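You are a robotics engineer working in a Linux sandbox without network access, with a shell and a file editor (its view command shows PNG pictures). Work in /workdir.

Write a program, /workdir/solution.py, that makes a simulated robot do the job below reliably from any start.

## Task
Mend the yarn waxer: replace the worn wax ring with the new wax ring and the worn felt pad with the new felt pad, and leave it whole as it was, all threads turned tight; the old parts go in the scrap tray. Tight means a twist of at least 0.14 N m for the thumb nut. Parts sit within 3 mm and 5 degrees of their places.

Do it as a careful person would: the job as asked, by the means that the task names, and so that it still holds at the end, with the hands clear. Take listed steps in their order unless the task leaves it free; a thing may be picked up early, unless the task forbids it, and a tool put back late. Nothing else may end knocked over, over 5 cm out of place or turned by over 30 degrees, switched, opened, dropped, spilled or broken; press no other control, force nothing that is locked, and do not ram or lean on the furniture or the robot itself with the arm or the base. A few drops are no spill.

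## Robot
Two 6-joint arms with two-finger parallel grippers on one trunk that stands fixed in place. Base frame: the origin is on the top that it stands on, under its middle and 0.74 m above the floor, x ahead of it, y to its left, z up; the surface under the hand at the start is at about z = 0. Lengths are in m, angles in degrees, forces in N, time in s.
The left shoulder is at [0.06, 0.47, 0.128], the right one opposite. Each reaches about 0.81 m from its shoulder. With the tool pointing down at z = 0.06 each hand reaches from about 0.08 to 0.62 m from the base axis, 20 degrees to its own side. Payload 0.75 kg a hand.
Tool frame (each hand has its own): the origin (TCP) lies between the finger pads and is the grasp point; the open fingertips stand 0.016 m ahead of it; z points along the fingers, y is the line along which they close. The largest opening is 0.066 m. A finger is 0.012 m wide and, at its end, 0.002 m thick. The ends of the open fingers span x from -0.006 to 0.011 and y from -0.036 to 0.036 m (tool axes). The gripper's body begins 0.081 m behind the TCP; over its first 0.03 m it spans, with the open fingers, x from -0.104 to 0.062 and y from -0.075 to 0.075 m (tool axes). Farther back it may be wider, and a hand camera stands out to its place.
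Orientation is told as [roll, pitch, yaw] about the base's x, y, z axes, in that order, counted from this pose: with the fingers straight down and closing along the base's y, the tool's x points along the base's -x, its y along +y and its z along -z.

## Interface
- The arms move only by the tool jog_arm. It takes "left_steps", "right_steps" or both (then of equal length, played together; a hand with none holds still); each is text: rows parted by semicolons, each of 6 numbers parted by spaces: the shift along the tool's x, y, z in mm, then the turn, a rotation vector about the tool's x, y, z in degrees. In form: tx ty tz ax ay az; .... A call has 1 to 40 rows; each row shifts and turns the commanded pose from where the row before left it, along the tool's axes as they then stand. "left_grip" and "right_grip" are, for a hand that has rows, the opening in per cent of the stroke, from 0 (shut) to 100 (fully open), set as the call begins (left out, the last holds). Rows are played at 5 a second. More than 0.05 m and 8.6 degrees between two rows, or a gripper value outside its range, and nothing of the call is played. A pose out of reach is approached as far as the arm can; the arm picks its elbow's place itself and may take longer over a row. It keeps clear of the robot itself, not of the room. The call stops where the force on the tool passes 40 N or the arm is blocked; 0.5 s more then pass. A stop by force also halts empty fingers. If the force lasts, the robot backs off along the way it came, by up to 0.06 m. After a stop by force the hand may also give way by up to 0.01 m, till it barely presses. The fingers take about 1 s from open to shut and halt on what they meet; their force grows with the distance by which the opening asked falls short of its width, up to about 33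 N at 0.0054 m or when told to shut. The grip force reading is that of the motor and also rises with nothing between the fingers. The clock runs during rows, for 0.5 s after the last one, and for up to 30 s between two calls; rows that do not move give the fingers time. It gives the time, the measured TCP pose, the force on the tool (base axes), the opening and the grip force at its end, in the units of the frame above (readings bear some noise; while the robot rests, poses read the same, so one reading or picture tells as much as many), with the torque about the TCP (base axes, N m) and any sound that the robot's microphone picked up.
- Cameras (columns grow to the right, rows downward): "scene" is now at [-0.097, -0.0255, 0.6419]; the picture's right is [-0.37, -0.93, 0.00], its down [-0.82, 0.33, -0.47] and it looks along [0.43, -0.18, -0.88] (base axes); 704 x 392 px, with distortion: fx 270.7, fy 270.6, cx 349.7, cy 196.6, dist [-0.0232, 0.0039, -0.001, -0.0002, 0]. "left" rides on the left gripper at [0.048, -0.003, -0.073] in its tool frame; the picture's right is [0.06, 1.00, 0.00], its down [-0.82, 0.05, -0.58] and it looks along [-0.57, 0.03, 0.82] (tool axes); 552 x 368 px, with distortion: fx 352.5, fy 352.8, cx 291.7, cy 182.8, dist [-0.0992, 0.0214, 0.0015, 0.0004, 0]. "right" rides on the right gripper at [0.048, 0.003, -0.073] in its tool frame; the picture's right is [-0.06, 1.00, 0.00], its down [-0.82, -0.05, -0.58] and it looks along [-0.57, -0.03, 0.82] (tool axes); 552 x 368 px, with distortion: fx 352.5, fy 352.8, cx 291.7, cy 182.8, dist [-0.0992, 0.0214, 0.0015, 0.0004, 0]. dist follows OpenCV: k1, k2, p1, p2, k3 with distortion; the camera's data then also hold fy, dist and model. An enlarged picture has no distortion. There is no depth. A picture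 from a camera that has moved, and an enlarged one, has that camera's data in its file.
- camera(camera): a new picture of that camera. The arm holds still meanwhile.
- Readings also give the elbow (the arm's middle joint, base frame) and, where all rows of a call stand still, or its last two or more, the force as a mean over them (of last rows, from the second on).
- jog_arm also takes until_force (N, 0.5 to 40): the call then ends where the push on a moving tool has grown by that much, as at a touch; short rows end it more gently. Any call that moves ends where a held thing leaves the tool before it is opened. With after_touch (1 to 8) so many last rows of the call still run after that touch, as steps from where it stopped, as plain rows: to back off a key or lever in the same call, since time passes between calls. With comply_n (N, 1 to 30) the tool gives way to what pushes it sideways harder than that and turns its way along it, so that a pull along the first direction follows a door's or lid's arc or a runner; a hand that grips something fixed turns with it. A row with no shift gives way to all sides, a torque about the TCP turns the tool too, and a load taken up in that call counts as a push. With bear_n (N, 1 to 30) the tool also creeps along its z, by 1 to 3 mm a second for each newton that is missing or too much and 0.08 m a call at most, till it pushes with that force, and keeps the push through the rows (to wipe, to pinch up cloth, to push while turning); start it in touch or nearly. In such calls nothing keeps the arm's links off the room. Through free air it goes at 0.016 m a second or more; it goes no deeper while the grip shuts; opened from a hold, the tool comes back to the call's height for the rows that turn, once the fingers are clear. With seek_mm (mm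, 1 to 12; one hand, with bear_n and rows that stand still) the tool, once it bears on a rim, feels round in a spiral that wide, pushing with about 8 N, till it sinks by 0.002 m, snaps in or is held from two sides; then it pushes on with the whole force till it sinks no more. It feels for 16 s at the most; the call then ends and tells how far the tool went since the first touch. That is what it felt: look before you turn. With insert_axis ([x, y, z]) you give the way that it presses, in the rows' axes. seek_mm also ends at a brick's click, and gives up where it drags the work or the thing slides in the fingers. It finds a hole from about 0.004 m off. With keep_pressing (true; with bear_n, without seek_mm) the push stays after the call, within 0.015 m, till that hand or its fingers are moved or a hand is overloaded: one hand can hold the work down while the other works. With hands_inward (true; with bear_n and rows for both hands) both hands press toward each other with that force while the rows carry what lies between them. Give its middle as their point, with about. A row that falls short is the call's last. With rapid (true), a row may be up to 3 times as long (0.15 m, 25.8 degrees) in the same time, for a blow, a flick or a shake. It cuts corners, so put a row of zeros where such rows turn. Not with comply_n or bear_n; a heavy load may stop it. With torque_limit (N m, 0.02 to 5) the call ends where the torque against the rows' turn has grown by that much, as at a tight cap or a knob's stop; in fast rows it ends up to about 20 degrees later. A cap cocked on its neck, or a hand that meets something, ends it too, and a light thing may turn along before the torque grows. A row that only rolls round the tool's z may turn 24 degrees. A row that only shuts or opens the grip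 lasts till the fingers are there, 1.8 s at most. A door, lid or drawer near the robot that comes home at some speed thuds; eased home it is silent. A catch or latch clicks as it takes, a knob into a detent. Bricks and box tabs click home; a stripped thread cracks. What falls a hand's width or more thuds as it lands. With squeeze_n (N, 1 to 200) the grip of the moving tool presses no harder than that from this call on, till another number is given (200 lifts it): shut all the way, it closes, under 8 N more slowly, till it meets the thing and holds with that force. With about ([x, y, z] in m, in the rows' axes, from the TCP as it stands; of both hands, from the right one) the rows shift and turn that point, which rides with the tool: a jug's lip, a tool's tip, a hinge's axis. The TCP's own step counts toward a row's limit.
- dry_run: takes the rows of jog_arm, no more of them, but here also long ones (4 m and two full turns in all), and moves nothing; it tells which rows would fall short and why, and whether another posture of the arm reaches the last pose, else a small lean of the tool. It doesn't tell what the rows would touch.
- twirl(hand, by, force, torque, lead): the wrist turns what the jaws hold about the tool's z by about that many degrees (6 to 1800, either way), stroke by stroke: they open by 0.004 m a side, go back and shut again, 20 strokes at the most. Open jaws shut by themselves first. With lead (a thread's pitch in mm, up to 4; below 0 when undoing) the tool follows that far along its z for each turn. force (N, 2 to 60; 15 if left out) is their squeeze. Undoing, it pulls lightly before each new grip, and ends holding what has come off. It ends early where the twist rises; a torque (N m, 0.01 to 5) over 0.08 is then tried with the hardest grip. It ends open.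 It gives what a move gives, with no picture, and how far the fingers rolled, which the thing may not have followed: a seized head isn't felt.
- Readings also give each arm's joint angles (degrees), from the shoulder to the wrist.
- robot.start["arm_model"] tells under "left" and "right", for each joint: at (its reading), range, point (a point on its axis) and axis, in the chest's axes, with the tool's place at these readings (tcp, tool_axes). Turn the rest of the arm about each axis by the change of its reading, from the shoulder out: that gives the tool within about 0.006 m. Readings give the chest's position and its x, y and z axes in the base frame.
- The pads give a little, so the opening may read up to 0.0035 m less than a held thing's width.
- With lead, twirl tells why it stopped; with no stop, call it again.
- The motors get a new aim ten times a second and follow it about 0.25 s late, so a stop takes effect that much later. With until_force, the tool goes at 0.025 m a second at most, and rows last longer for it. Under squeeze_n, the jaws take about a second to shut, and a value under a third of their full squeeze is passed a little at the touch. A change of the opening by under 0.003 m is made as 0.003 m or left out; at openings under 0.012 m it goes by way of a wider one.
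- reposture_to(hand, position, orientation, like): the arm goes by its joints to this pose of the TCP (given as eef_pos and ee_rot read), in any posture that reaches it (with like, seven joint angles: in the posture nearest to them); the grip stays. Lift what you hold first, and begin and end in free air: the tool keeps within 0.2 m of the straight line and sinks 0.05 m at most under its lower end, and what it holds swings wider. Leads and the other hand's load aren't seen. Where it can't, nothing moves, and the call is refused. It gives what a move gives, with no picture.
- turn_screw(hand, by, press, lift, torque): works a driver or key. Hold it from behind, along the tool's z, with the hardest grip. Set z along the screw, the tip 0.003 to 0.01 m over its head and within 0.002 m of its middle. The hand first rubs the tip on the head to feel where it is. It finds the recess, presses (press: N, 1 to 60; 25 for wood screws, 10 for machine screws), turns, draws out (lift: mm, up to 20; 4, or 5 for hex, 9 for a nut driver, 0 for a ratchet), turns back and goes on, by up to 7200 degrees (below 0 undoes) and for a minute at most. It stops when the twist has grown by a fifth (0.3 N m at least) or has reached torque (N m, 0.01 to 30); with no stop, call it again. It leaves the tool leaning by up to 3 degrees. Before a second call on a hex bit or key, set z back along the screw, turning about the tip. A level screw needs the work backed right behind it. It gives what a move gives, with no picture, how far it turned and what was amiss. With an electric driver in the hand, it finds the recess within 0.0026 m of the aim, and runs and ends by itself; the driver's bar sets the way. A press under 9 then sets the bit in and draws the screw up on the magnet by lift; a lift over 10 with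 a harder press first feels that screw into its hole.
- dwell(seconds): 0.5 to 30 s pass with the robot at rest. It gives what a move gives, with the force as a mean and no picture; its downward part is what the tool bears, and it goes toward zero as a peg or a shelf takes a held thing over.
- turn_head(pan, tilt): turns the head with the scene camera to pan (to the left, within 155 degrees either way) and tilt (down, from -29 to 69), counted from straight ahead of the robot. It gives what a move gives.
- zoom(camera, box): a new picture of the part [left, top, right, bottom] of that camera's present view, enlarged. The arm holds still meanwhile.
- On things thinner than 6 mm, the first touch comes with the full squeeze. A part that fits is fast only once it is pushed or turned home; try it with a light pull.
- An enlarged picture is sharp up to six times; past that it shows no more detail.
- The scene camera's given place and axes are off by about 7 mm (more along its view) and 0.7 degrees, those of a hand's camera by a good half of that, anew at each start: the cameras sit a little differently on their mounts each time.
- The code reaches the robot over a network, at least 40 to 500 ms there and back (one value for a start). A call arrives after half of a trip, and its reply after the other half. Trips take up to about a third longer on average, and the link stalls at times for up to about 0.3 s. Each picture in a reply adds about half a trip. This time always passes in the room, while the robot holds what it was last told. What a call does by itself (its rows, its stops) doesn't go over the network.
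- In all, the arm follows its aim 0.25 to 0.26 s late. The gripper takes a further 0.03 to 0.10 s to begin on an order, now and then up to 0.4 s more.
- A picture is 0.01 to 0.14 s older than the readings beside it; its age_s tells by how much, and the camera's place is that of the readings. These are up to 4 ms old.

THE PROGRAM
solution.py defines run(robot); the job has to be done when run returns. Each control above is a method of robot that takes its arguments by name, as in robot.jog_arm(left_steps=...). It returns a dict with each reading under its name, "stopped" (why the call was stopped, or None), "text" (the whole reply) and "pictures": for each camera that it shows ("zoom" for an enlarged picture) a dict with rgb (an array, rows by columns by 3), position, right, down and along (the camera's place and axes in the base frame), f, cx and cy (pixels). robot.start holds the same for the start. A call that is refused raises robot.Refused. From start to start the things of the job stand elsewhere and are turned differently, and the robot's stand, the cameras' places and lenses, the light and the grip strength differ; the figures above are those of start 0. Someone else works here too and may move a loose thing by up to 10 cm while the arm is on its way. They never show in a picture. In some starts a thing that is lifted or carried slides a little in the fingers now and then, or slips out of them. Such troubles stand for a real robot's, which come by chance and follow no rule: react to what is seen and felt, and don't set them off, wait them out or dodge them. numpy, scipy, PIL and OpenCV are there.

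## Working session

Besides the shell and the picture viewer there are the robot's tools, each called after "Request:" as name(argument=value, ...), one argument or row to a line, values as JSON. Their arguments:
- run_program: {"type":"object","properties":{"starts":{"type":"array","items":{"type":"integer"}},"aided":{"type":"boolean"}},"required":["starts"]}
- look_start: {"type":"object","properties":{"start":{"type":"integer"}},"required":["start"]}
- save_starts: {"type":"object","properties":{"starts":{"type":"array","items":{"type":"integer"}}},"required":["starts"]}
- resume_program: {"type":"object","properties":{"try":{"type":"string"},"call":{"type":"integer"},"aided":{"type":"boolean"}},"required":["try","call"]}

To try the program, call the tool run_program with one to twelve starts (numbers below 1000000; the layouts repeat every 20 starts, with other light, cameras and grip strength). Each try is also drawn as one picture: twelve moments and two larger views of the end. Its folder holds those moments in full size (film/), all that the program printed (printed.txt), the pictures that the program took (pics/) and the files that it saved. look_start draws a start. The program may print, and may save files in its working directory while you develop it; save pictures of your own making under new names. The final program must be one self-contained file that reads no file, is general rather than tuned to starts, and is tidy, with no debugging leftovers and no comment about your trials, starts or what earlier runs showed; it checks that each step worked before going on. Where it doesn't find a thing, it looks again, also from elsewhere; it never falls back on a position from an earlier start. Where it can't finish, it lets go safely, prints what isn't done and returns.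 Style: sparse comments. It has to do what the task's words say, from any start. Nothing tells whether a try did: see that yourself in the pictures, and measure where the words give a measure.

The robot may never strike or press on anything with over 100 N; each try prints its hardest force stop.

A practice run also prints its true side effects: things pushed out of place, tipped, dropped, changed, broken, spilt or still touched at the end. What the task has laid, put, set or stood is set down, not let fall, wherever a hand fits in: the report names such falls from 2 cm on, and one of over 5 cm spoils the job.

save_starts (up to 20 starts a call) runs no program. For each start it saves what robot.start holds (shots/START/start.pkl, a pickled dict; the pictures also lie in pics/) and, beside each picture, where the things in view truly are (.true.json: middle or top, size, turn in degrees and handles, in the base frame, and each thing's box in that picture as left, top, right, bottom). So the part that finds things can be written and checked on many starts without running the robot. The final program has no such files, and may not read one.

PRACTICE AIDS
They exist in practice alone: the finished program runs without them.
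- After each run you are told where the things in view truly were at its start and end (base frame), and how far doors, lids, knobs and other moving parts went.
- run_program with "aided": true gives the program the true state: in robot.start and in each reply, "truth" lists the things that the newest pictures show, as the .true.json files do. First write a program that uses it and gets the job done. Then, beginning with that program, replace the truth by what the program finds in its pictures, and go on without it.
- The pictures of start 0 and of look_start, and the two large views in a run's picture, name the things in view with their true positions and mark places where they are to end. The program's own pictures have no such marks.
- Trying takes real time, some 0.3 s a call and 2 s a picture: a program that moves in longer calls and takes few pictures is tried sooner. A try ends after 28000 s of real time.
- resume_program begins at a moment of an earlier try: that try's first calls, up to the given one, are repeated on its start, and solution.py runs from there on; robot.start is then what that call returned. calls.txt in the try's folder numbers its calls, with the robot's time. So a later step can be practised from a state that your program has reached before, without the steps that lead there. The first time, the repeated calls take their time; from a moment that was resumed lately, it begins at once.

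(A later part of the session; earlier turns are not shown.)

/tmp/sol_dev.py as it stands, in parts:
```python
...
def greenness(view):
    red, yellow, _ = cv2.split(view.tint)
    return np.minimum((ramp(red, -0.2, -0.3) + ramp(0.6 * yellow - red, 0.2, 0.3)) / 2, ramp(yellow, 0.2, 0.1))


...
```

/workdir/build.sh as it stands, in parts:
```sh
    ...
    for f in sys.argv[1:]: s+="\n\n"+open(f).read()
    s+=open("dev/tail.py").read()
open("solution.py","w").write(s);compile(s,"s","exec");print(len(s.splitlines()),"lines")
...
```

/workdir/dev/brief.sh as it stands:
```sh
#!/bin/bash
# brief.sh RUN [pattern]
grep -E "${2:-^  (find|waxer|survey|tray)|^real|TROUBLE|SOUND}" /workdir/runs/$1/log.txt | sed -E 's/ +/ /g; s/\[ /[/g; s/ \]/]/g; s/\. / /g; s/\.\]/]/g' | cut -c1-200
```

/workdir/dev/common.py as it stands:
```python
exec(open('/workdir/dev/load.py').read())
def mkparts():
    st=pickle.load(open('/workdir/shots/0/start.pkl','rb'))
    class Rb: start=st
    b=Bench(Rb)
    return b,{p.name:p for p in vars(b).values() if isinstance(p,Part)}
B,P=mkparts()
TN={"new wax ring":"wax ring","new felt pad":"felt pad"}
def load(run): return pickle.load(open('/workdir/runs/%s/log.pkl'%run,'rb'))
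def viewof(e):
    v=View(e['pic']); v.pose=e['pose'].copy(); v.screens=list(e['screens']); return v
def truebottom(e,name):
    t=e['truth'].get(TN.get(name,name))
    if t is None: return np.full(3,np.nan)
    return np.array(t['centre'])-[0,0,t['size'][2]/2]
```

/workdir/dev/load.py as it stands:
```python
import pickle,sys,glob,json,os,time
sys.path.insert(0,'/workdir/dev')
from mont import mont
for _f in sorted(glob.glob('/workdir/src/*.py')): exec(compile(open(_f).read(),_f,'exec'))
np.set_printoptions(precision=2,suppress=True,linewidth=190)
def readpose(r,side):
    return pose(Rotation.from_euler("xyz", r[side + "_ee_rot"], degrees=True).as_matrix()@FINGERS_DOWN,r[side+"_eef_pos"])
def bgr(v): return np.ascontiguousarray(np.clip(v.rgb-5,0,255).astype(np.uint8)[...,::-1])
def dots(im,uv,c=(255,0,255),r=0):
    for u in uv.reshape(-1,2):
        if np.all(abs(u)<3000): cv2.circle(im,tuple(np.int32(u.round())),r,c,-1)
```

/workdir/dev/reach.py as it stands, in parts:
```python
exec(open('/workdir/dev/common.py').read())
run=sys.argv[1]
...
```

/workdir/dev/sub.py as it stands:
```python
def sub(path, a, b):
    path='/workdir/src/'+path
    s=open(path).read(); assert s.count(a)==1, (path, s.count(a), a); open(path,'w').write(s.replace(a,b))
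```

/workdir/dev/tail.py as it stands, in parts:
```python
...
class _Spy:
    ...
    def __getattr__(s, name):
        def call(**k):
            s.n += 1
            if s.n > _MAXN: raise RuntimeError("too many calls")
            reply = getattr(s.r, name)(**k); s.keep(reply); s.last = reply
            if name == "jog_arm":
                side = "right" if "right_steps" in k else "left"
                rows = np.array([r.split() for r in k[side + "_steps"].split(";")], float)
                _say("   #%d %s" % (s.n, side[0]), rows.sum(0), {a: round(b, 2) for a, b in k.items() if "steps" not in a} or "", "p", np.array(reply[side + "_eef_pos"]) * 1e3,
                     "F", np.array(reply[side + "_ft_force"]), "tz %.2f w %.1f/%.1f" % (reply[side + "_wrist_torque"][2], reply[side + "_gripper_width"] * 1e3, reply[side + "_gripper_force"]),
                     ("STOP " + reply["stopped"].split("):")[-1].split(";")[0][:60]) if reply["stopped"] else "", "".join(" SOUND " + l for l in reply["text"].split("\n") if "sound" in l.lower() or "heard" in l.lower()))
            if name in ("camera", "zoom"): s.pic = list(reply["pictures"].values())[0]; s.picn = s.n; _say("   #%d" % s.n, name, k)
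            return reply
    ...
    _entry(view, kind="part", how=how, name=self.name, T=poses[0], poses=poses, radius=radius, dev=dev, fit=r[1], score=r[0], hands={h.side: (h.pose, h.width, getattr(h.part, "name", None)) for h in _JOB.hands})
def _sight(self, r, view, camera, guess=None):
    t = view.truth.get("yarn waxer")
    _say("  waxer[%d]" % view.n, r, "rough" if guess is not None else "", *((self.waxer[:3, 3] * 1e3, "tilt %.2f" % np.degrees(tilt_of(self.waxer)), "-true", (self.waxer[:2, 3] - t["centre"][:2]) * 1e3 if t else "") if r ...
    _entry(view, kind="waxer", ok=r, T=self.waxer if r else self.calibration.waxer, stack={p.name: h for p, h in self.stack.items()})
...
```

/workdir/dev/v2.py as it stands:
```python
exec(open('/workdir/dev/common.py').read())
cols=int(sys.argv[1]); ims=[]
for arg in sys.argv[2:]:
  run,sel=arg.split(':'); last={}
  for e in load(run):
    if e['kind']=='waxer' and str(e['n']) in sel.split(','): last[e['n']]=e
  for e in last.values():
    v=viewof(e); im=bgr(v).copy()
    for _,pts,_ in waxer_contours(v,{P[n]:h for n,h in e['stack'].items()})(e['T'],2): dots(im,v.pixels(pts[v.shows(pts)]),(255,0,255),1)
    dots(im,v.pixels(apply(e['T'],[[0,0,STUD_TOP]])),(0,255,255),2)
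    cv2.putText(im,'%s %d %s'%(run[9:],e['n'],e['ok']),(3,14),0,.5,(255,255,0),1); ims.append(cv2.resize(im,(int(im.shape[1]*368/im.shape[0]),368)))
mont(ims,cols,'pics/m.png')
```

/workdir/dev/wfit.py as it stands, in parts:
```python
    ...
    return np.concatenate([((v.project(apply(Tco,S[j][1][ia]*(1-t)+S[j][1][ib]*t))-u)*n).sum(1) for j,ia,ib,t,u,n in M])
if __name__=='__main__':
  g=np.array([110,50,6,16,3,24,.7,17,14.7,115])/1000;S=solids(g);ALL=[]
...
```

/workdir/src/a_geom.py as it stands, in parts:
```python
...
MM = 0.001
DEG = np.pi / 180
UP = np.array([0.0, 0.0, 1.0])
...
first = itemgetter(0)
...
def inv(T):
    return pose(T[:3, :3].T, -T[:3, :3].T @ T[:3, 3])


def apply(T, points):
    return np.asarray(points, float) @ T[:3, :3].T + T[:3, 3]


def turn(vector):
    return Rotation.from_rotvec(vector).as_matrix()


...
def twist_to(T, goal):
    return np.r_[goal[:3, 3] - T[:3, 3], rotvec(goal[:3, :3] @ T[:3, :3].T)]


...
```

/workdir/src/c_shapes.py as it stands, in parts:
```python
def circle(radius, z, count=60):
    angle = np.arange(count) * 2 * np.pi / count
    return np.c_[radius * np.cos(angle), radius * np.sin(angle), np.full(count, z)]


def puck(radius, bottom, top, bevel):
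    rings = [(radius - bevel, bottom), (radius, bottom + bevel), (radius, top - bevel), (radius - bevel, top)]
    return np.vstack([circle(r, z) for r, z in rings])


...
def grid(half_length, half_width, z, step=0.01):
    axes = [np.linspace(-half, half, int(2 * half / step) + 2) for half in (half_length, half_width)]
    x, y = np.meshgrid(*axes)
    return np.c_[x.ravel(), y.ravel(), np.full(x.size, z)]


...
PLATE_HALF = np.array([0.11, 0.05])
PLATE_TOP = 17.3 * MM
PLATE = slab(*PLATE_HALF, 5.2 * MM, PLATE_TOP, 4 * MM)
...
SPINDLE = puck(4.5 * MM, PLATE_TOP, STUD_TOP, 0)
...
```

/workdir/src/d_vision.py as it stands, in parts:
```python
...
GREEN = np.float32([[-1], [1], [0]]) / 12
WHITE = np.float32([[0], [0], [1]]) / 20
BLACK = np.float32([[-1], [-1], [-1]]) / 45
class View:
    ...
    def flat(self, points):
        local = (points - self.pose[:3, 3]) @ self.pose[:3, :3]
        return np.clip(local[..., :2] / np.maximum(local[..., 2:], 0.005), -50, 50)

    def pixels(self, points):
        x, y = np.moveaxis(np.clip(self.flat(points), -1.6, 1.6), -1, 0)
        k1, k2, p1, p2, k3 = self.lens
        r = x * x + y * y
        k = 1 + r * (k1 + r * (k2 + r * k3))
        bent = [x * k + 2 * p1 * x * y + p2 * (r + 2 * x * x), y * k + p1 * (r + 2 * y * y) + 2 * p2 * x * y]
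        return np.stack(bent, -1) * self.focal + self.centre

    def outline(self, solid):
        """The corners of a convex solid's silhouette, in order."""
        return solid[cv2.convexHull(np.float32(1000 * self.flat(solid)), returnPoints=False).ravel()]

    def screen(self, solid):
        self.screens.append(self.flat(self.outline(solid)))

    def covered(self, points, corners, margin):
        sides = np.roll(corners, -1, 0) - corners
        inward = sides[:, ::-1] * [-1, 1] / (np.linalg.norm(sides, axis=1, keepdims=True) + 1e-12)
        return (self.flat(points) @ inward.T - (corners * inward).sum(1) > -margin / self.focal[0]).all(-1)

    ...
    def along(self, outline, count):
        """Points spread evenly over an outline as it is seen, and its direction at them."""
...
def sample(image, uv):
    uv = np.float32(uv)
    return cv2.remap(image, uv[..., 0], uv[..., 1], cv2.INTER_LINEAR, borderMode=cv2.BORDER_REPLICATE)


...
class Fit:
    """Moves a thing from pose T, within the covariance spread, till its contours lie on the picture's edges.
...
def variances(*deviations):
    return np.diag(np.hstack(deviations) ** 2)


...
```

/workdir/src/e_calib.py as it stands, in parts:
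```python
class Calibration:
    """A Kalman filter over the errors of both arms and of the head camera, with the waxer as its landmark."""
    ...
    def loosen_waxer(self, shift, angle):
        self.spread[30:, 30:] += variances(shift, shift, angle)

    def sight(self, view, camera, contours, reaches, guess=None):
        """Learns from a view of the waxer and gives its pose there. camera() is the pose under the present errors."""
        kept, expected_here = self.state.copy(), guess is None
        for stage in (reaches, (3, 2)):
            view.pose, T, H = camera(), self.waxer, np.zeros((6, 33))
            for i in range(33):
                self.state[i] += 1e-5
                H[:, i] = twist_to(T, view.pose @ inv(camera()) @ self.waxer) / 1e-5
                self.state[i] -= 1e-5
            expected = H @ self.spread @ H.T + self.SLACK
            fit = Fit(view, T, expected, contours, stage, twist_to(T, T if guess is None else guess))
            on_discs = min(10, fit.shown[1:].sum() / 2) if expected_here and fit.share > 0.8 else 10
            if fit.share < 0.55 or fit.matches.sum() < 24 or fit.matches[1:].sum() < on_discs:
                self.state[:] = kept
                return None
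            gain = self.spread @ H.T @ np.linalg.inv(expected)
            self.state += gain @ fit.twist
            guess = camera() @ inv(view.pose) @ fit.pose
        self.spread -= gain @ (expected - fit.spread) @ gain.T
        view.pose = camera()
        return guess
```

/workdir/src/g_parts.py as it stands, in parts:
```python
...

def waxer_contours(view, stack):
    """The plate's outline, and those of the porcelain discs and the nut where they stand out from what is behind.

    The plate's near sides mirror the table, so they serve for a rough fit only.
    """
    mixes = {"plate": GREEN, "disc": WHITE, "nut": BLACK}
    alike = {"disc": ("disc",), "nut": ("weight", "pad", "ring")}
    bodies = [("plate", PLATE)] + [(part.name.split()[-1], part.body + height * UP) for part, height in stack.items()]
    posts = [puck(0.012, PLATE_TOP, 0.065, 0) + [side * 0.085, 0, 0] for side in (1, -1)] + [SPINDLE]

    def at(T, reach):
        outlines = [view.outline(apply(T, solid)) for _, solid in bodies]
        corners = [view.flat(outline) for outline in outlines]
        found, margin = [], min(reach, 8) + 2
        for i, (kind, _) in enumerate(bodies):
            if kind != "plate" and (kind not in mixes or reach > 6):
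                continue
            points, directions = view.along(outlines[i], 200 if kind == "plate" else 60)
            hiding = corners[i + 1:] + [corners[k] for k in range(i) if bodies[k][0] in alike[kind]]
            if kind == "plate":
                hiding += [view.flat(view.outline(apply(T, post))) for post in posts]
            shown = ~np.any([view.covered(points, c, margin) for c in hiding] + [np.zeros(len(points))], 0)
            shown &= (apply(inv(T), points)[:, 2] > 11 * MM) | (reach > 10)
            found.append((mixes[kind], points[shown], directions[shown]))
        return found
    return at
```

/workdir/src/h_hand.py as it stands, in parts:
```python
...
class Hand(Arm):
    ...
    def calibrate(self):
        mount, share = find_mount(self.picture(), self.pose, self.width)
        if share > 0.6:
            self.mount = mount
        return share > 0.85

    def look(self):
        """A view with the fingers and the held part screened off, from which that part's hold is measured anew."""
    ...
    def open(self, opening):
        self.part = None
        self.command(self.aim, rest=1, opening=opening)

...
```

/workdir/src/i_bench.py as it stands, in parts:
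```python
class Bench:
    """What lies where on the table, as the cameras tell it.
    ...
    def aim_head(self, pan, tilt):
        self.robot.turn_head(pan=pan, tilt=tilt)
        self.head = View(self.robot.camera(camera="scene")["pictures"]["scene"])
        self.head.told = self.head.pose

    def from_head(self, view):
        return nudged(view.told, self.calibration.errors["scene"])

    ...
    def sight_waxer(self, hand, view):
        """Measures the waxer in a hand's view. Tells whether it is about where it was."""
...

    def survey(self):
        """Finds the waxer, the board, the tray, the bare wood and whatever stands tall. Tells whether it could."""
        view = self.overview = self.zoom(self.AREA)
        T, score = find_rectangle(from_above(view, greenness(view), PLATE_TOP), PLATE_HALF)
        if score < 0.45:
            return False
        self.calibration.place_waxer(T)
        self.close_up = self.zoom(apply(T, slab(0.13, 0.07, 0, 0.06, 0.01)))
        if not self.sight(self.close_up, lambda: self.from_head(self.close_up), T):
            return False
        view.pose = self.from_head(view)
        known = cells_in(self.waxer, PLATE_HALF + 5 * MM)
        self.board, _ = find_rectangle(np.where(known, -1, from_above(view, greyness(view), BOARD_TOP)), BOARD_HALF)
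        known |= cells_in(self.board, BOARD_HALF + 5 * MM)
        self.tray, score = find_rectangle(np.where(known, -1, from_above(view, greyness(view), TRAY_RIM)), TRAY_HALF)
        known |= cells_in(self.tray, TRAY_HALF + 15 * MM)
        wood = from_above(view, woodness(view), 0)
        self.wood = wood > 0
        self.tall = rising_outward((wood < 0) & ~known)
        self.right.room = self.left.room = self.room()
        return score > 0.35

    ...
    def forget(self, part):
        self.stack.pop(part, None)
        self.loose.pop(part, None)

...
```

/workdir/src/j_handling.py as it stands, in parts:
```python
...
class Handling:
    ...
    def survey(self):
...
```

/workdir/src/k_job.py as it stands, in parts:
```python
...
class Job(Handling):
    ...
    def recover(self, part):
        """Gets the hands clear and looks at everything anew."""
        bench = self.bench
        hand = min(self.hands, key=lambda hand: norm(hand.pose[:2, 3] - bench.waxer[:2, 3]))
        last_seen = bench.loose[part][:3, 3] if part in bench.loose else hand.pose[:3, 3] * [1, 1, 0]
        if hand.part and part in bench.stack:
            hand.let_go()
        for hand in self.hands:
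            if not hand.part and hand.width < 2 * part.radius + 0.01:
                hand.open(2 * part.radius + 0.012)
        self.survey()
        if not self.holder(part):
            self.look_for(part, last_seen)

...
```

```bash
cd /workdir && cat > dev/first.py <<'E'
exec(open('/workdir/dev/common.py').read())
import re, copy
from multiprocessing import Pool
def pics(run):
    out=[]
    for f in sorted(glob.glob('/workdir/runs/%s/pics/*.json'%run))[3:16]:
        if 'true' in f: continue
        d=json.load(open(f)); d['rgb']=cv2.imread(f[:-4]+'png')[...,::-1]; out.append((f.split('_')[-1][:-5],d))
    return out
class Replay:
    def __init__(s,run): s.start=pickle.load(open('/workdir/shots/%s/start.pkl'%run.split('start')[1],'rb')); s.p=pics(run)
    def take(s,name):
        i=[k for k,_ in s.p].index(name); return {'pictures':{name:s.p.pop(i)[1]}}
    def camera(s,camera): return s.take(camera)
    def zoom(s,**k): return s.take('zoom')
    def turn_head(s,**k): pass
def quality(b,v):
    v.screens=v.screens[:2]; c=waxer_contours(v,b.stack)
    f=Fit(v,b.waxer,variances([.3*MM]*3,[.1*DEG]*3),c,(2,2)); return f.share
def trial(a):
    run,seed,scale=a
    r=Replay(run); b=Bench(r); rng=np.random.default_rng(seed)
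    for h in b.hands: h.calibrate()
    b.aim_head(0,0); assert b.survey(); out=[]
    for h in (b.left,b.right):
        h.error[:6]+=scale*Calibration.ARM[:6]*rng.normal(size=6)
        v=h.look(); ok=b.sight_waxer(h,v); out.append((ok,round(quality(b,v),2) if ok else 0))
    return run,seed,out,np.degrees(b.left.error[:6]).round(1),np.degrees(b.right.error[:6]).round(1)
if __name__=='__main__':
    runs={}
    for d in sorted(glob.glob('/workdir/runs/0[3-9]*_start*')):
        n=int(d.split('start')[1]); c=open(d+'/calls.txt').read().split('\n')
        if n<20 and int(d.split('/')[-1][:3])>=35 and len(c)>14 and [x.split()[-1] for x in c[:13]]=='jog_arm camera jog_arm camera turn_head camera zoom zoom jog_arm camera jog_arm jog_arm camera'.split(): runs[n]=d.split('/')[-1]
    scale,N=float(sys.argv[1]),int(sys.argv[2]); t=time.time()
    res=Pool(8).map(trial,[(r,s,scale) for r in runs.values() for s in range(N)])
    if N==1:
        for x in res: print(*x)
    o=[q for x in res for q in x[2]]
    print(len(runs),'runs; good',sum(k and s>.85 for k,s in o),'wrong',sum(k and s<=.85 for k,s in o),'failed',sum(not k for k,s in o),'%.0f s'%(time.time()-t))
    print([(x[0],x[1],x[2]) for x in res if any(not k or s<=.85 for k,s in x[2])][:12])
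E
nproc; OMP_NUM_THREADS=1 python3 dev/first.py 0 1
```

```text
2multiprocessing.pool.RemoteTraceback: 
"""
Traceback (most recent call last):
  File "/workdir/dev/first.py", line 23, in trial
    for h in b.hands: h.calibrate()
                      ~~~~~~~~~~~^^
  File "/workdir/src/h_hand.py", line 36, in calibrate
    mount, share = find_mount(self.picture(), self.pose, self.width)
                              ~~~~~~~~~~~~^^
  File "/workdir/src/h_hand.py", line 29, in picture
    view = View(self.robot.camera(camera=self.side)["pictures"][self.side])
                ~~~~~~~~~~~~~~~~~^^^^^^^^^^^^^^^^^^
  File "/workdir/dev/first.py", line 14, in camera
    def camera(s,camera): return s.take(camera)
                                 ~~~~~~^^^^^^^^
  File "/workdir/dev/first.py", line 13, in take
    i=[k for k,_ in s.p].index(name); return {'pictures':{name:s.p.pop(i)[1]}}
ValueError: 'right' is not in list
"""

The above exception was the direct cause of the following exception:

Traceback (most recent call last):
  File "/workdir/dev/first.py", line 35, in <module>
    res=Pool(8).map(trial,[(r,s,scale) for r in runs.values() for s in range(N)])
ValueError: 'right' is not in list
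```

```bash
cd /workdir && ls runs/039_start4/pics | grep png | head -16 | tr '\n' ' '; ls runs/042_start8/pics | grep png | head -16 | tr '\n' ' '; ls runs/042_start9/pics | grep png | head -16 | tr '\n' ' '
```

```text
000_left.png 000_right.png 000_scene.png 002_right.png 005_left.png 007_scene.png 008_zoom.png 009_zoom.png 012_left.png 016_right.png 018_zoom.png 019_zoom.png 020_zoom.png 022_zoom.png 025_right.png 125_right.png 000_left.png 000_right.png 000_scene.png 002_right.png 005_left.png 007_scene.png 008_zoom.png 009_zoom.png 012_left.png 016_right.png 018_zoom.png 019_zoom.png 022_right.png 024_right.png 027_right.png 028_left.png 000_left.png 000_right.png 000_scene.png 002_right.png 005_left.png 007_scene.png 008_zoom.png 009_zoom.png 012_left.png 016_right.png 018_zoom.png 019_zoom.png 020_zoom.png 022_zoom.png 025_right.png 119_right.png 
```

```bash
cd /workdir && python3 - <<'E'
s=open('dev/first.py').read()
s=s.replace("""    for f in sorted(glob.glob('/workdir/runs/%s/pics/*.json'%run))[3:16]:
        if 'true' in f: continue
""","""    for f in sorted((f for f in glob.glob('/workdir/runs/%s/pics/*.json'%run) if 'true' not in f),key=lambda f:int(f.split('/')[-1].split('_')[0]))[3:10]:
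""").replace('Pool(8)','Pool(2)')
open('dev/first.py','w').write(s)
E
OMP_NUM_THREADS=1 python3 dev/first.py 0 1 2>&1 | tail -22; OMP_NUM_THREADS=1 python3 dev/first.py 1 6 2>&1 | tail -3
```

```text
  File "/workdir/src/h_hand.py", line 29, in picture
    view = View(self.robot.camera(camera=self.side)["pictures"][self.side])
                ~~~~~~~~~~~~~~~~~^^^^^^^^^^^^^^^^^^
  File "/workdir/dev/first.py", line 13, in camera
    def camera(s,camera): return s.take(camera)
                                 ~~~~~~^^^^^^^^
  File "/workdir/dev/first.py", line 12, in take
    i=[k for k,_ in s.p].index(name); return {'pictures':{name:s.p.pop(i)[1]}}
ValueError: 'left' is not in list
"""

The above exception was the direct cause of the following exception:

Traceback (most recent call last):
  File "/workdir/dev/first.py", line 34, in <module>
    res=Pool(2).map(trial,[(r,s,scale) for r in runs.values() for s in range(N)])
ValueError: 'left' is not in list
    raise self._value
ValueError: 'right' is not in list
```

```bash
cd /workdir && python3 - <<'E'
s=open('dev/first.py').read()
a=s.index("        if n<20 and int("); b=s.index("    scale,N=")
s=s[:a]+"""        if n<20 and [k for k,_ in pics(d.split('/')[-1])]=='right left scene zoom zoom left right'.split() and os.path.exists(d+'/pics/002_right.png'): runs[n]=d.split('/')[-1]
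"""+s[b:]
s=s.replace("; c=open(d+'/calls.txt').read().split('\\n')","")
open('dev/first.py','w').write(s)
E
OMP_NUM_THREADS=1 python3 dev/first.py 0 1 2>&1 | tail -22; OMP_NUM_THREADS=1 python3 dev/first.py 1 6 2>&1 | tail -3
```

```text
035_start13 0 [(True, np.float64(0.98)), (True, np.float64(0.99))] [-1.  -0.3  0.4  3.   2.3 -2.1] [-0.3 -0.6  0.3  1.8 -0.4  0.1]
035_start3 0 [(True, np.float64(0.9)), (True, np.float64(0.98))] [-0.4 -0.3 -0.2  2.1 -0.2  1.8] [ 0.2  0.1  0.1  0.2 -0.1  1.8]
034_start1 0 [(True, np.float64(0.97)), (True, np.float64(0.98))] [ 0.1  0.1 -0.3  1.4 -2.   0.5] [ 0.3  0.3 -0.2 -0.7 -0.9 -0.6]
035_start0 0 [(True, np.float64(0.99)), (True, np.float64(0.92))] [-1.3 -0.3  0.2  2.1  1.4  3.8] [ 0.3 -0.9  0.2  2.8 -1.5 -0.5]
035_start12 0 [(False, 0), (True, np.float64(0.99))] [0. 0. 0. 0. 0. 0.] [-0.6 -0.2  0.1  5.1  1.4  0.7]
035_start2 0 [(True, np.float64(0.93)), (True, np.float64(0.95))] [-0.6  0.2  0.1  3.6 -1.2 -0.3] [ 0.4 -0.3  0.2 -1.1 -0.5 -2.2]
039_start6 0 [(True, np.float64(0.97)), (True, np.float64(0.97))] [ 1.6  0.7 -0.3 -5.3 -2.  -0.2] [-0.6  0.3 -0.6 -0.7  0.7 -1.4]
042_start10 0 [(True, np.float64(0.98)), (True, np.float64(0.98))] [ 0.   0.2 -0.1 -2.1  1.6 -1. ] [ 0.7  0.  -0.1 -0.9 -0.7 -1.8]
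039_start15 0 [(True, np.float64(0.97)), (True, np.float64(0.96))] [-1.2 -0.3 -0.2  2.5  2.2  2.2] [ 0.9  0.8 -0.2 -4.3  0.4 -1.4]
039_start18 0 [(True, np.float64(0.97)), (True, np.float64(0.97))] [ 0.4 -0.1 -0.1  0.9 -1.  -1.9] [ 0.6 -0.2 -0.1 -2.1  2.  -3.6]
039_start4 0 [(True, np.float64(0.99)), (True, np.float64(0.98))] [-0.3 -0.1 -0.  -0.1  1.2 -0.7] [ 0.4  0.2  0.1 -0.1 -0.3  1. ]
039_start5 0 [(True, np.float64(0.97)), (True, np.float64(0.97))] [ 0.9 -0.2  0.2 -0.  -1.5 -3.1] [-1.  -0.3  0.   3.5  0.9  1.1]
039_start7 0 [(True, np.float64(0.98)), (True, np.float64(0.98))] [-0.1 -0.2 -0.1  3.6 -2.2  6.3] [-0.3  0.   0.1 -3.   2.1  1.2]
042_start11 0 [(True, np.float64(0.99)), (True, np.float64(0.99))] [ 1.2  0.4 -0.  -2.2 -0.7  0.3] [-0.3  0.4 -0.3  0.3  1.6  0.7]
042_start14 0 [(True, np.float64(0.98)), (True, np.float64(0.97))] [ 1.2  0.3 -0.3 -2.6 -0.  -1.7] [ 0.1  0.5 -0.6 -1.3  0.7 -1. ]
042_start16 0 [(True, np.float64(0.96)), (True, np.float64(0.97))] [-0.7 -0.1 -0.2 -0.4  0.2  1. ] [ 0.6  0.6 -0.3  1.2 -3.2 -0.3]
042_start17 0 [(True, np.float64(1.0)), (True, np.float64(0.99))] [ 0.6 -0.2  0.2  0.2  2.  -3.6] [-0.3 -0.4  0.2  3.5  1.3 -2. ]
042_start19 0 [(True, np.float64(0.98)), (True, np.float64(0.62))] [-1.2 -0.5  0.5  1.9 -0.2  2.5] [ 0.1 -0.8  0.8 -0.3 -2.3 -0.1]
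042_start8 0 [(True, np.float64(0.6)), (False, 0)] [-0.1 -0.4 -0.  -0.2 -2.3 -0.1] [-0. -0. -0. -0. -0. -0.]
042_start9 0 [(True, np.float64(0.98)), (True, np.float64(0.97))] [-0.1  0.3 -0.   1.5 -1.4 -1.2] [ 0.4  0.2  0.2 -1.1 -0.4 -0.6]
20 runs; good 36 wrong 2 failed 2 19 s
[('035_start12', 0, [(False, 0), (True, np.float64(0.99))]), ('042_start19', 0, [(True, np.float64(0.98)), (True, np.float64(0.62))]), ('042_start8', 0, [(True, np.float64(0.6)), (False, 0)])]
20 runs; good 216 wrong 11 failed 13 112 s
[('035_start13', 0, [(True, np.float64(0.98)), (False, 0)]), ('035_start13', 1, [(False, 0), (True, np.float64(0.99))]), ('035_start3', 2, [(True, np.float64(0.91)), (True, np.float64(0.62))]), ('034_start1', 2, [(True, np.float64(0.97)), (True, np.float64(0.64))]), ('035_start12', 0, [(False, 0), (True, np.float64(0.83))]), ('035_start12', 2, [(True, np.float64(0.95)), (True, np.float64(0.72))]), ('035_start12', 4, [(False, 0), (True, np.float64(0.99))]), ('035_start12', 5, [(False, 0), (True, np.float64(0.57))]), ('035_start2', 3, [(True, np.float64(0.93)), (False, 0)]), ('042_start10', 3, [(True, np.float64(0.75)), (True, np.float64(0.98))]), ('039_start15', 0, [(True, np.float64(0.97)), (True, np.float64(0.57))]), ('039_start15', 3, [(True, np.float64(0.97)), (False, 0)])]
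```

```bash
cd /workdir && cat > /tmp/e.py <<'E'
exec(open('/workdir/dev/sub.py').read())
s=open('src/g_parts.py').read()
s=s[:s.index('def waxer_contours(')]+'''def waxer_contours(view, stack):
    """The plate's outline, and those of the porcelain discs and the nut where they stand out from what is behind.

    The plate's near sides mirror the table, so they are left out.
    """
    mixes = {"plate": GREEN, "disc": WHITE, "nut": BLACK}
    alike = {"plate": (), "disc": ("disc",), "nut": ("weight", "pad", "ring")}
    bodies = [("plate", PLATE)] + [(part.name.split()[-1], part.body + height * UP) for part, height in stack.items()]
    posts = [puck(0.012, PLATE_TOP, 0.065, 0) + [side * 0.085, 0, 0] for side in (1, -1)] + [SPINDLE]

    def at(T, reach):
        outlines = [view.outline(apply(T, solid)) for _, solid in bodies]
        corners, found = [view.flat(outline) for outline in outlines], []
        for i, (kind, _) in enumerate(bodies):
            if kind in mixes:
                points, directions = view.along(outlines[i], 200 if kind == "plate" else 60)
                hiding = corners[i + 1:] + [corners[k] for k in range(i) if bodies[k][0] in alike[kind]]
                hiding += [view.flat(view.outline(apply(T, post))) for post in posts if kind == "plate"]
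                shown = apply(inv(T), points)[:, 2] > 11 * MM
                for other in hiding:
                    shown &= ~view.covered(points, other, reach + 2)
                found.append((mixes[kind], points[shown], directions[shown]))
        return found
    return at


def rough_twist(view, T, spread, stack):
    """The twist from T, within about spread, that best puts the plate on green and the parts and the table off it."""
    solids = [SPINDLE] + [part.body + height * UP for part, height in stack.items()]
    level = grid(*(PLATE_HALF + 0.016), PLATE_TOP, 0.008)
    for solid in solids:
        level = level[~view.covered(apply(T, level), view.flat(view.outline(apply(T, solid))), 0)]
    rims = np.vstack([circle(0.85 * part.radius, height + part.height, 30) for part, height in stack.items()])
    signs = np.r_[np.where((abs(level[:, :2]) < PLATE_HALF).all(1), 1, -1), -np.ones(len(rims))]
    points = np.vstack([level, rims]) @ T[:3, :3].T
    green = cv2.GaussianBlur(np.float32(greenness(view)), (0, 0), 2) * view.clear
    random, mean, spread = np.random.default_rng(0), np.zeros(6), 2 * spread
    for count in (1200, 400, 300, 300, 300):
        twists = random.multivariate_normal(mean, 1.5 * spread, count)
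        placed = points @ turn(twists[:, 3:]).transpose(0, 2, 1) + twists[:, None, :3] + T[:3, 3]
        best = twists[np.argsort(sample(green, view.pixels(placed)) @ signs)[-25:]]
        mean, spread = best.mean(0), np.cov(best.T)
    return mean
'''
open('src/g_parts.py','w').write(s)

s=open('src/e_calib.py').read()
s=s[:s.index('    def sight(')]+'''    def expect(self, view, camera):
        """How the waxer's seen pose goes with the state, and the covariance with which it is expected."""
        view.pose, T, H = camera(), self.waxer, np.zeros((6, 33))
        for i in range(33):
            self.state[i] += 1e-5
            H[:, i] = twist_to(T, view.pose @ inv(camera()) @ self.waxer) / 1e-5
            self.state[i] -= 1e-5
        return H, H @ self.spread @ H.T + self.SLACK

    def sight(self, view, camera, stack):
        """Learns from a view of the waxer and gives its pose there. camera() is the pose under the present errors."""
        contours, kept = waxer_contours(view, stack), self.spread
        for doubt, enough in ((0, 0.87), (1, 0.72)):
            self.spread = kept + doubt * self.DOUBT
            H, expected = self.expect(view, camera)
            fit = Fit(view, self.waxer, expected, contours, (8, 6, 4, 3, 2))
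            if fit.share < 0.93:
                rough = rough_twist(view, self.waxer, expected, stack)
                other = Fit(view, self.waxer, expected, contours, (6, 6, 4, 3, 2), rough)
                fit = max(fit, other, key=lambda fit: fit.share)
            if fit.share > enough and fit.matches.sum() > 24 and fit.matches[1:].sum() >= fit.shown[1:].sum() / 2:
                break
        else:
            self.spread = kept
            return None
        for again in (False, True):
            if again:
                H, expected = self.expect(view, camera)
                fit = Fit(view, self.waxer, expected, contours, (3, 2), twist_to(self.waxer, seen))
            gain = self.spread @ H.T @ np.linalg.inv(expected)
            self.state += gain @ fit.twist
            seen = camera() @ inv(view.pose) @ fit.pose
        self.spread = self.spread - gain @ (expected - fit.spread) @ gain.T
        view.pose = camera()
        return seen
'''
s=s.replace('''    SLACK =''','''    DOUBT = variances(0.25 * ARM, 0.25 * ARM, np.zeros(6), 15 * MM, 15 * MM, 5 * DEG)
    SLACK =''')
open('src/e_calib.py','w').write(s)

s=open('src/i_bench.py').read()
a,b=s.index('    def sight(self'),s.index('    def survey(')
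s=s[:a]+'''    def sight(self, view, camera):
        T = self.calibration.sight(view, camera, self.stack)
        if T is not None:
            self.waxer = T
            view.screen(apply(T, SPINDLE))
        return T is not None

    def sight_waxer(self, hand, view):
        """Measures the waxer in a hand's view. Tells whether it is about where it was."""
        self.calibration.loosen_waxer(0.7 * MM, 0.4 * DEG)
        return self.sight(view, hand.camera)

'''+s[b:]
s=s.replace("lambda: self.from_head(self.close_up), T):","lambda: self.from_head(self.close_up)):")
open('src/i_bench.py','w').write(s)
sub('k_job.py','''                hand.open(2 * part.radius + 0.012)
        self.survey()
''','''                hand.open(2 * part.radius + 0.012)
        bench.forget(part)
        self.survey()
''')
s=open('dev/tail.py').read()
s=s.replace('def _sight(self, r, view, camera, guess=None):','def _sight(self, r, view, camera):').replace(''' "rough" if guess is not None else "",''',''' "share %.2f" % Fit(view, self.waxer, variances([.3 * MM] * 3, [.1 * DEG] * 3), waxer_contours(view, self.stack), (2, 2)).share if r else "",''')
open('dev/tail.py','w').write(s)
E
python3 /tmp/e.py; sed -i 's/round(quality(b,v),2)/round(float(quality(b,v)),2)/' dev/first.py; OMP_NUM_THREADS=1 python3 dev/first.py 0 1 2>&1 | tail -22; OMP_NUM_THREADS=1 python3 dev/first.py 1 6 2>&1 | tail -3
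```

```text
035_start13 0 [(True, 0.97), (True, 0.99)] [-1.  -0.3  0.4  3.   2.3 -2.1] [-0.3 -0.6  0.3  1.8 -0.4  0.1]
035_start3 0 [(True, 0.9), (True, 0.98)] [-0.4 -0.3 -0.2  2.1 -0.2  1.8] [ 0.2  0.1  0.1  0.2 -0.1  1.8]
034_start1 0 [(True, 0.97), (True, 0.98)] [ 0.1  0.1 -0.3  1.4 -2.   0.5] [ 0.3  0.3 -0.2 -0.7 -0.9 -0.6]
035_start0 0 [(True, 0.99), (True, 0.92)] [-1.3 -0.3  0.3  2.1  1.4  3.8] [ 0.3 -1.   0.2  2.8 -1.5 -0.5]
035_start12 0 [(True, 0.96), (True, 0.99)] [ 2.1 -0.2  0.2 -4.2 -1.5 -2.7] [-1.8 -0.1 -0.1  4.9  1.4  0.4]
035_start2 0 [(True, 0.93), (True, 0.95)] [-0.6  0.2  0.1  3.6 -1.2 -0.3] [ 0.4 -0.3  0.2 -1.1 -0.5 -2.2]
039_start6 0 [(True, 0.97), (True, 0.97)] [ 1.6  0.7 -0.3 -5.3 -2.  -0.2] [-0.6  0.3 -0.6 -0.7  0.7 -1.4]
042_start10 0 [(True, 0.98), (True, 0.98)] [ 0.   0.2 -0.1 -2.1  1.6 -1. ] [ 0.7  0.  -0.1 -0.9 -0.7 -1.8]
039_start15 0 [(True, 0.97), (True, 0.96)] [-1.2 -0.3 -0.2  2.5  2.2  2.2] [ 0.9  0.8 -0.2 -4.3  0.5 -1.4]
039_start18 0 [(True, 0.97), (True, 0.97)] [ 0.4 -0.1 -0.1  0.9 -1.  -1.9] [ 0.6 -0.2 -0.1 -2.1  2.  -3.6]
039_start4 0 [(True, 0.99), (True, 0.98)] [-0.3 -0.1 -0.  -0.1  1.2 -0.7] [ 0.4  0.2  0.1 -0.1 -0.3  1. ]
039_start5 0 [(True, 0.98), (True, 0.97)] [ 0.9 -0.2  0.2 -0.  -1.5 -3.1] [-1.  -0.3  0.   3.5  0.9  1.1]
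039_start7 0 [(True, 0.97), (True, 0.98)] [-0.1 -0.2 -0.1  3.6 -2.2  6.2] [-0.3  0.   0.1 -3.   2.1  1.2]
042_start11 0 [(True, 0.99), (True, 0.99)] [ 1.2  0.4 -0.  -2.2 -0.7  0.3] [-0.3  0.4 -0.3  0.3  1.6  0.7]
042_start14 0 [(True, 0.98), (True, 0.97)] [ 1.2  0.3 -0.3 -2.6 -0.  -1.7] [ 0.1  0.5 -0.6 -1.3  0.7 -1. ]
042_start16 0 [(True, 0.96), (True, 0.97)] [-0.6 -0.1 -0.2 -0.4  0.2  1. ] [ 0.6  0.6 -0.3  1.2 -3.2 -0.3]
042_start17 0 [(True, 1.0), (True, 0.99)] [ 0.6 -0.2  0.2  0.2  2.  -3.6] [-0.3 -0.4  0.2  3.5  1.3 -2. ]
042_start19 0 [(True, 0.98), (True, 0.98)] [-0.9  0.  -0.1  2.  -0.5  2.8] [ 0.6 -0.1  0.  -0.9 -2.5  0.4]
042_start8 0 [(True, 0.99), (True, 0.96)] [ 1.3 -0.5  0.1 -1.9 -2.2  0.7] [-1.9 -0.6 -0.   4.1  1.8  1.6]
042_start9 0 [(True, 0.98), (True, 0.97)] [-0.1  0.3 -0.   1.5 -1.4 -1.2] [ 0.4  0.2  0.2 -1.1 -0.4 -0.6]
20 runs; good 40 wrong 0 failed 0 20 s
[]
20 runs; good 240 wrong 0 failed 0 114 s
[]
```

```bash
cd /workdir && OMP_NUM_THREADS=1 python3 dev/first.py 2 3 2>&1 | tail -3; dev/brief.sh 042_start19 '^  (waxer)|TROUBLE|find_on_spindle new felt|^(put_on|take_hold|unscrew)' | cut -c1-150 | head -70
```

```text
20 runs; good 116 wrong 0 failed 4 59 s
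[('034_start1', 2, [(False, 0), (True, 0.98)]), ('035_start2', 2, [(False, 0), (True, 0.95)]), ('039_start7', 2, [(False, 0), (True, 0.99)]), ('042_start9', 2, [(False, 0), (True, 0.97)])]
 waxer[8] True rough [190.6 -38.3 -0] tilt 0.00 -true [-0.4 -8.3]
 waxer[10] True [190.2 -33.3 -0] tilt 0.00 -true [-0.8 -3.3]
 waxer[13] True [197.8 -26.4 0.1] tilt 0.03 -true [6.8 3.6]
 waxer[16] True rough [197.5 -27 -0] tilt 0.01 -true [6.5 3]
 find[16] find_on_spindle new felt pad 13 score 0.28 at [197.8 -27 101.8] moved [0.3 -0.1 32.8] tilt 1 -true [-61.2 -263 89.3]
unscrew (after #18)
 waxer[20] True [199.6 -24.3 0.1] tilt 0.04 -true [8.6 5.7]
TROUBLE the fingers missed the thumb nut (after #27)
 waxer[33] True rough [199.3 -24.8 -0] tilt 0.00 -true [8.3 5.2]
unscrew (after #33)
 waxer[35] True [199.6 -24.1 0.1] tilt 0.01 -true [8.6 5.9]
TROUBLE the fingers missed the thumb nut (after #42)
 waxer[48] True rough [199.8 -24.2 -0] tilt 0.01 -true [8.8 5.8]
unscrew (after #48)
 waxer[50] True [200 -24.5 -0] tilt 0.03 -true [9 5.5]
TROUBLE the fingers missed the thumb nut (after #57)
 waxer[63] True rough [199.8 -24.4 -0] tilt 0.05 -true [8.8 5.6]
unscrew (after #63)
 waxer[65] True [200.2 -23.9 0.1] tilt 0.01 -true [9.2 6.1]
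take_hold right brass weight (after #167)
 waxer[169] True [201.2 -24.9 -0] tilt 0.07 -true [6.2 -4.9]
 waxer[172] True [201.8 -23.9 0] tilt 0.08 -true [6.8 -3.9]
take_hold right porcelain disc (after #192)
 waxer[194] True [201.2 -24 -0.1] tilt 0.00 -true [6.2 -4]
 waxer[197] True [201.6 -23.3 0.1] tilt 0.03 -true [6.6 -3.3]
take_hold right worn wax ring (after #244)
 waxer[246] True [201 -23.4 0] tilt 0.02 -true [6 -3.4]
 waxer[249] True [201.2 -23.4 0] tilt 0.04 -true [6.2 -3.4]
put_on right (after #310)
 waxer[314] True [201.4 -22.2 0.1] tilt 0.04 -true [6.4 -2.2]
 waxer[329] True [201.7 -23.1 -0.2] tilt 0.01 -true [6.7 -3.1]
put_on right (after #340)
 waxer[344] True [202.2 -21.9 0.3] tilt 0.01 -true [7.2 -1.9]
 waxer[358] True [202.1 -22.8 -0.3] tilt 0.05 -true [7.1 -2.8]
TROUBLE the new felt pad isn't where it was (after #367)
 waxer[371] True rough [206 -11.8 -0] tilt 0.06 -true [11 8.2]
 find[371] find_on_spindle new felt pad 13 score -0.00 at [205.9 -11.9 78.4] moved [-0.2 -0 9.4] tilt 0 -true [-53.1 -247.9 65.9]
put_on left (after #385)
 waxer[389] True [208.4 -14.2 0.1] tilt 0.03 -true [13.4 5.8]
 waxer[404] True [207.4 -13.8 0] tilt 0.01 -true [12.4 6.2]
 find[404] find_on_spindle new felt pad 13 score 0.05 at [207.1 -13.9 68] moved [-0.2 -0 -1] tilt 0 -true [11.1 6.1 -1.5]
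TROUBLE the new felt pad can't be seen on the spindle (after #404)
 waxer[407] True rough [207.7 -13.6 -0.1] tilt 0.04 -true [12.7 6.4]
 find[407] find_on_spindle new felt pad 13 score 0.77 at [207.1 -13.3 70.7] moved [-0.6 0.3 1.7] tilt 1 -true [11.1 6.7 1.2]
 waxer[409] True [207.7 -13.6 0.2] tilt 0.02 -true [12.7 6.4]
 find[409] find_on_spindle new felt pad 13 score 0.06 at [207.7 -13.7 69.4] moved [0.1 -0 0.2] tilt 1 -true [11.7 6.3 -0.1]
TROUBLE the new felt pad can't be seen on the spindle (after #409)
 waxer[412] True rough [207.7 -13.6 -0.1] tilt 0.03 -true [12.7 6.4]
 find[412] find_on_spindle new felt pad 13 score 0.76 at [207.3 -13.4 70.3] moved [-0.4 0.3 1.3] tilt 1 -true [11.2 6.7 0.8]
 waxer[414] True [207.2 -14.3 -0.1] tilt 0.01 -true [12.2 5.7]
 find[414] find_on_spindle new felt pad 13 score 0.10 at [207.1 -14.5 66.3] moved [-0 -0.3 -2.6] tilt 0 -true [11.1 5.4 -3.2]
TROUBLE the new felt pad can't be seen on the spindle (after #414)
 waxer[417] True rough [207.6 -13.7 -0] tilt 0.03 -true [12.6 6.3]
 find[417] find_on_spindle new felt pad 13 score 0.77 at [207.4 -13.5 69.9] moved [-0.2 0.3 0.9] tilt 1 -true [11.3 6.6 0.4]
 waxer[419] True [207.5 -13.8 0.1] tilt 0.01 -true [12.5 6.2]
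 find[419] find_on_spindle new felt pad 13 score 0.10 at [207.4 -14 66.8] moved [-0.1 -0.2 -2.3] tilt 0 -true [11.4 6 -2.7]
TROUBLE the new felt pad can't be seen on the spindle (after #419)
 waxer[422] True rough [207.5 -13.7 -0] tilt 0.03 -true [12.5 6.3]
 find[422] find_on_spindle new felt pad 13 score 0.76 at [206.9 -13.4 70.7] moved [-0.6 0.4 1.7] tilt 1 -true [10.9 6.6 1.2]
 waxer[424] True [207.5 -13.9 0.1] tilt 0.01 -true [12.5 6.1]
 find[424] find_on_spindle new felt pad 13 score 0.06 at [207.6 -13.7 70.4] moved [0.1 0.1 1.3] tilt 1 -true [11.6 6.3 0.9]
TROUBLE the new felt pad can't be seen on the spindle (after #424)
 waxer[427] True rough [207.5 -13.8 0] tilt 0.03 -true [12.5 6.2]
 find[427] find_on_spindle new felt pad 13 score 0.77 at [207.2 -13.5 70] moved [-0.2 0.4 1] tilt 1 -true [11.2 6.6 0.5]
 waxer[429] True [207.3 -13.7 0.1] tilt 0.01 -true [12.3 6.3]
 find[429] find_on_spindle new felt pad 13 score 0.04 at [207.3 -13.6 69.7] moved [0 0.1 0.7] tilt 0 -true [11.4 6.4 0.2]
TROUBLE the new felt pad can't be seen on the spindle (after #429)
TROUBLE the new felt pad can't be brought to its place (after #429)
```

```bash
cd /workdir && python3 dev/v2.py 2 042_start19:358,389,404,409 && cp pics/m.png pics/a.png && G=0.9 Z=2.2 python3 dev/v6.py 4 300 042_start19:404,407,409,414 && cp pics/m.png pics/b.png
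```

```text
042_start19 407 new felt pad find_on_spindle 13 s 0.77 (was 0.77) tilt 0.8 true 0 [11.08  6.68  1.15]
```

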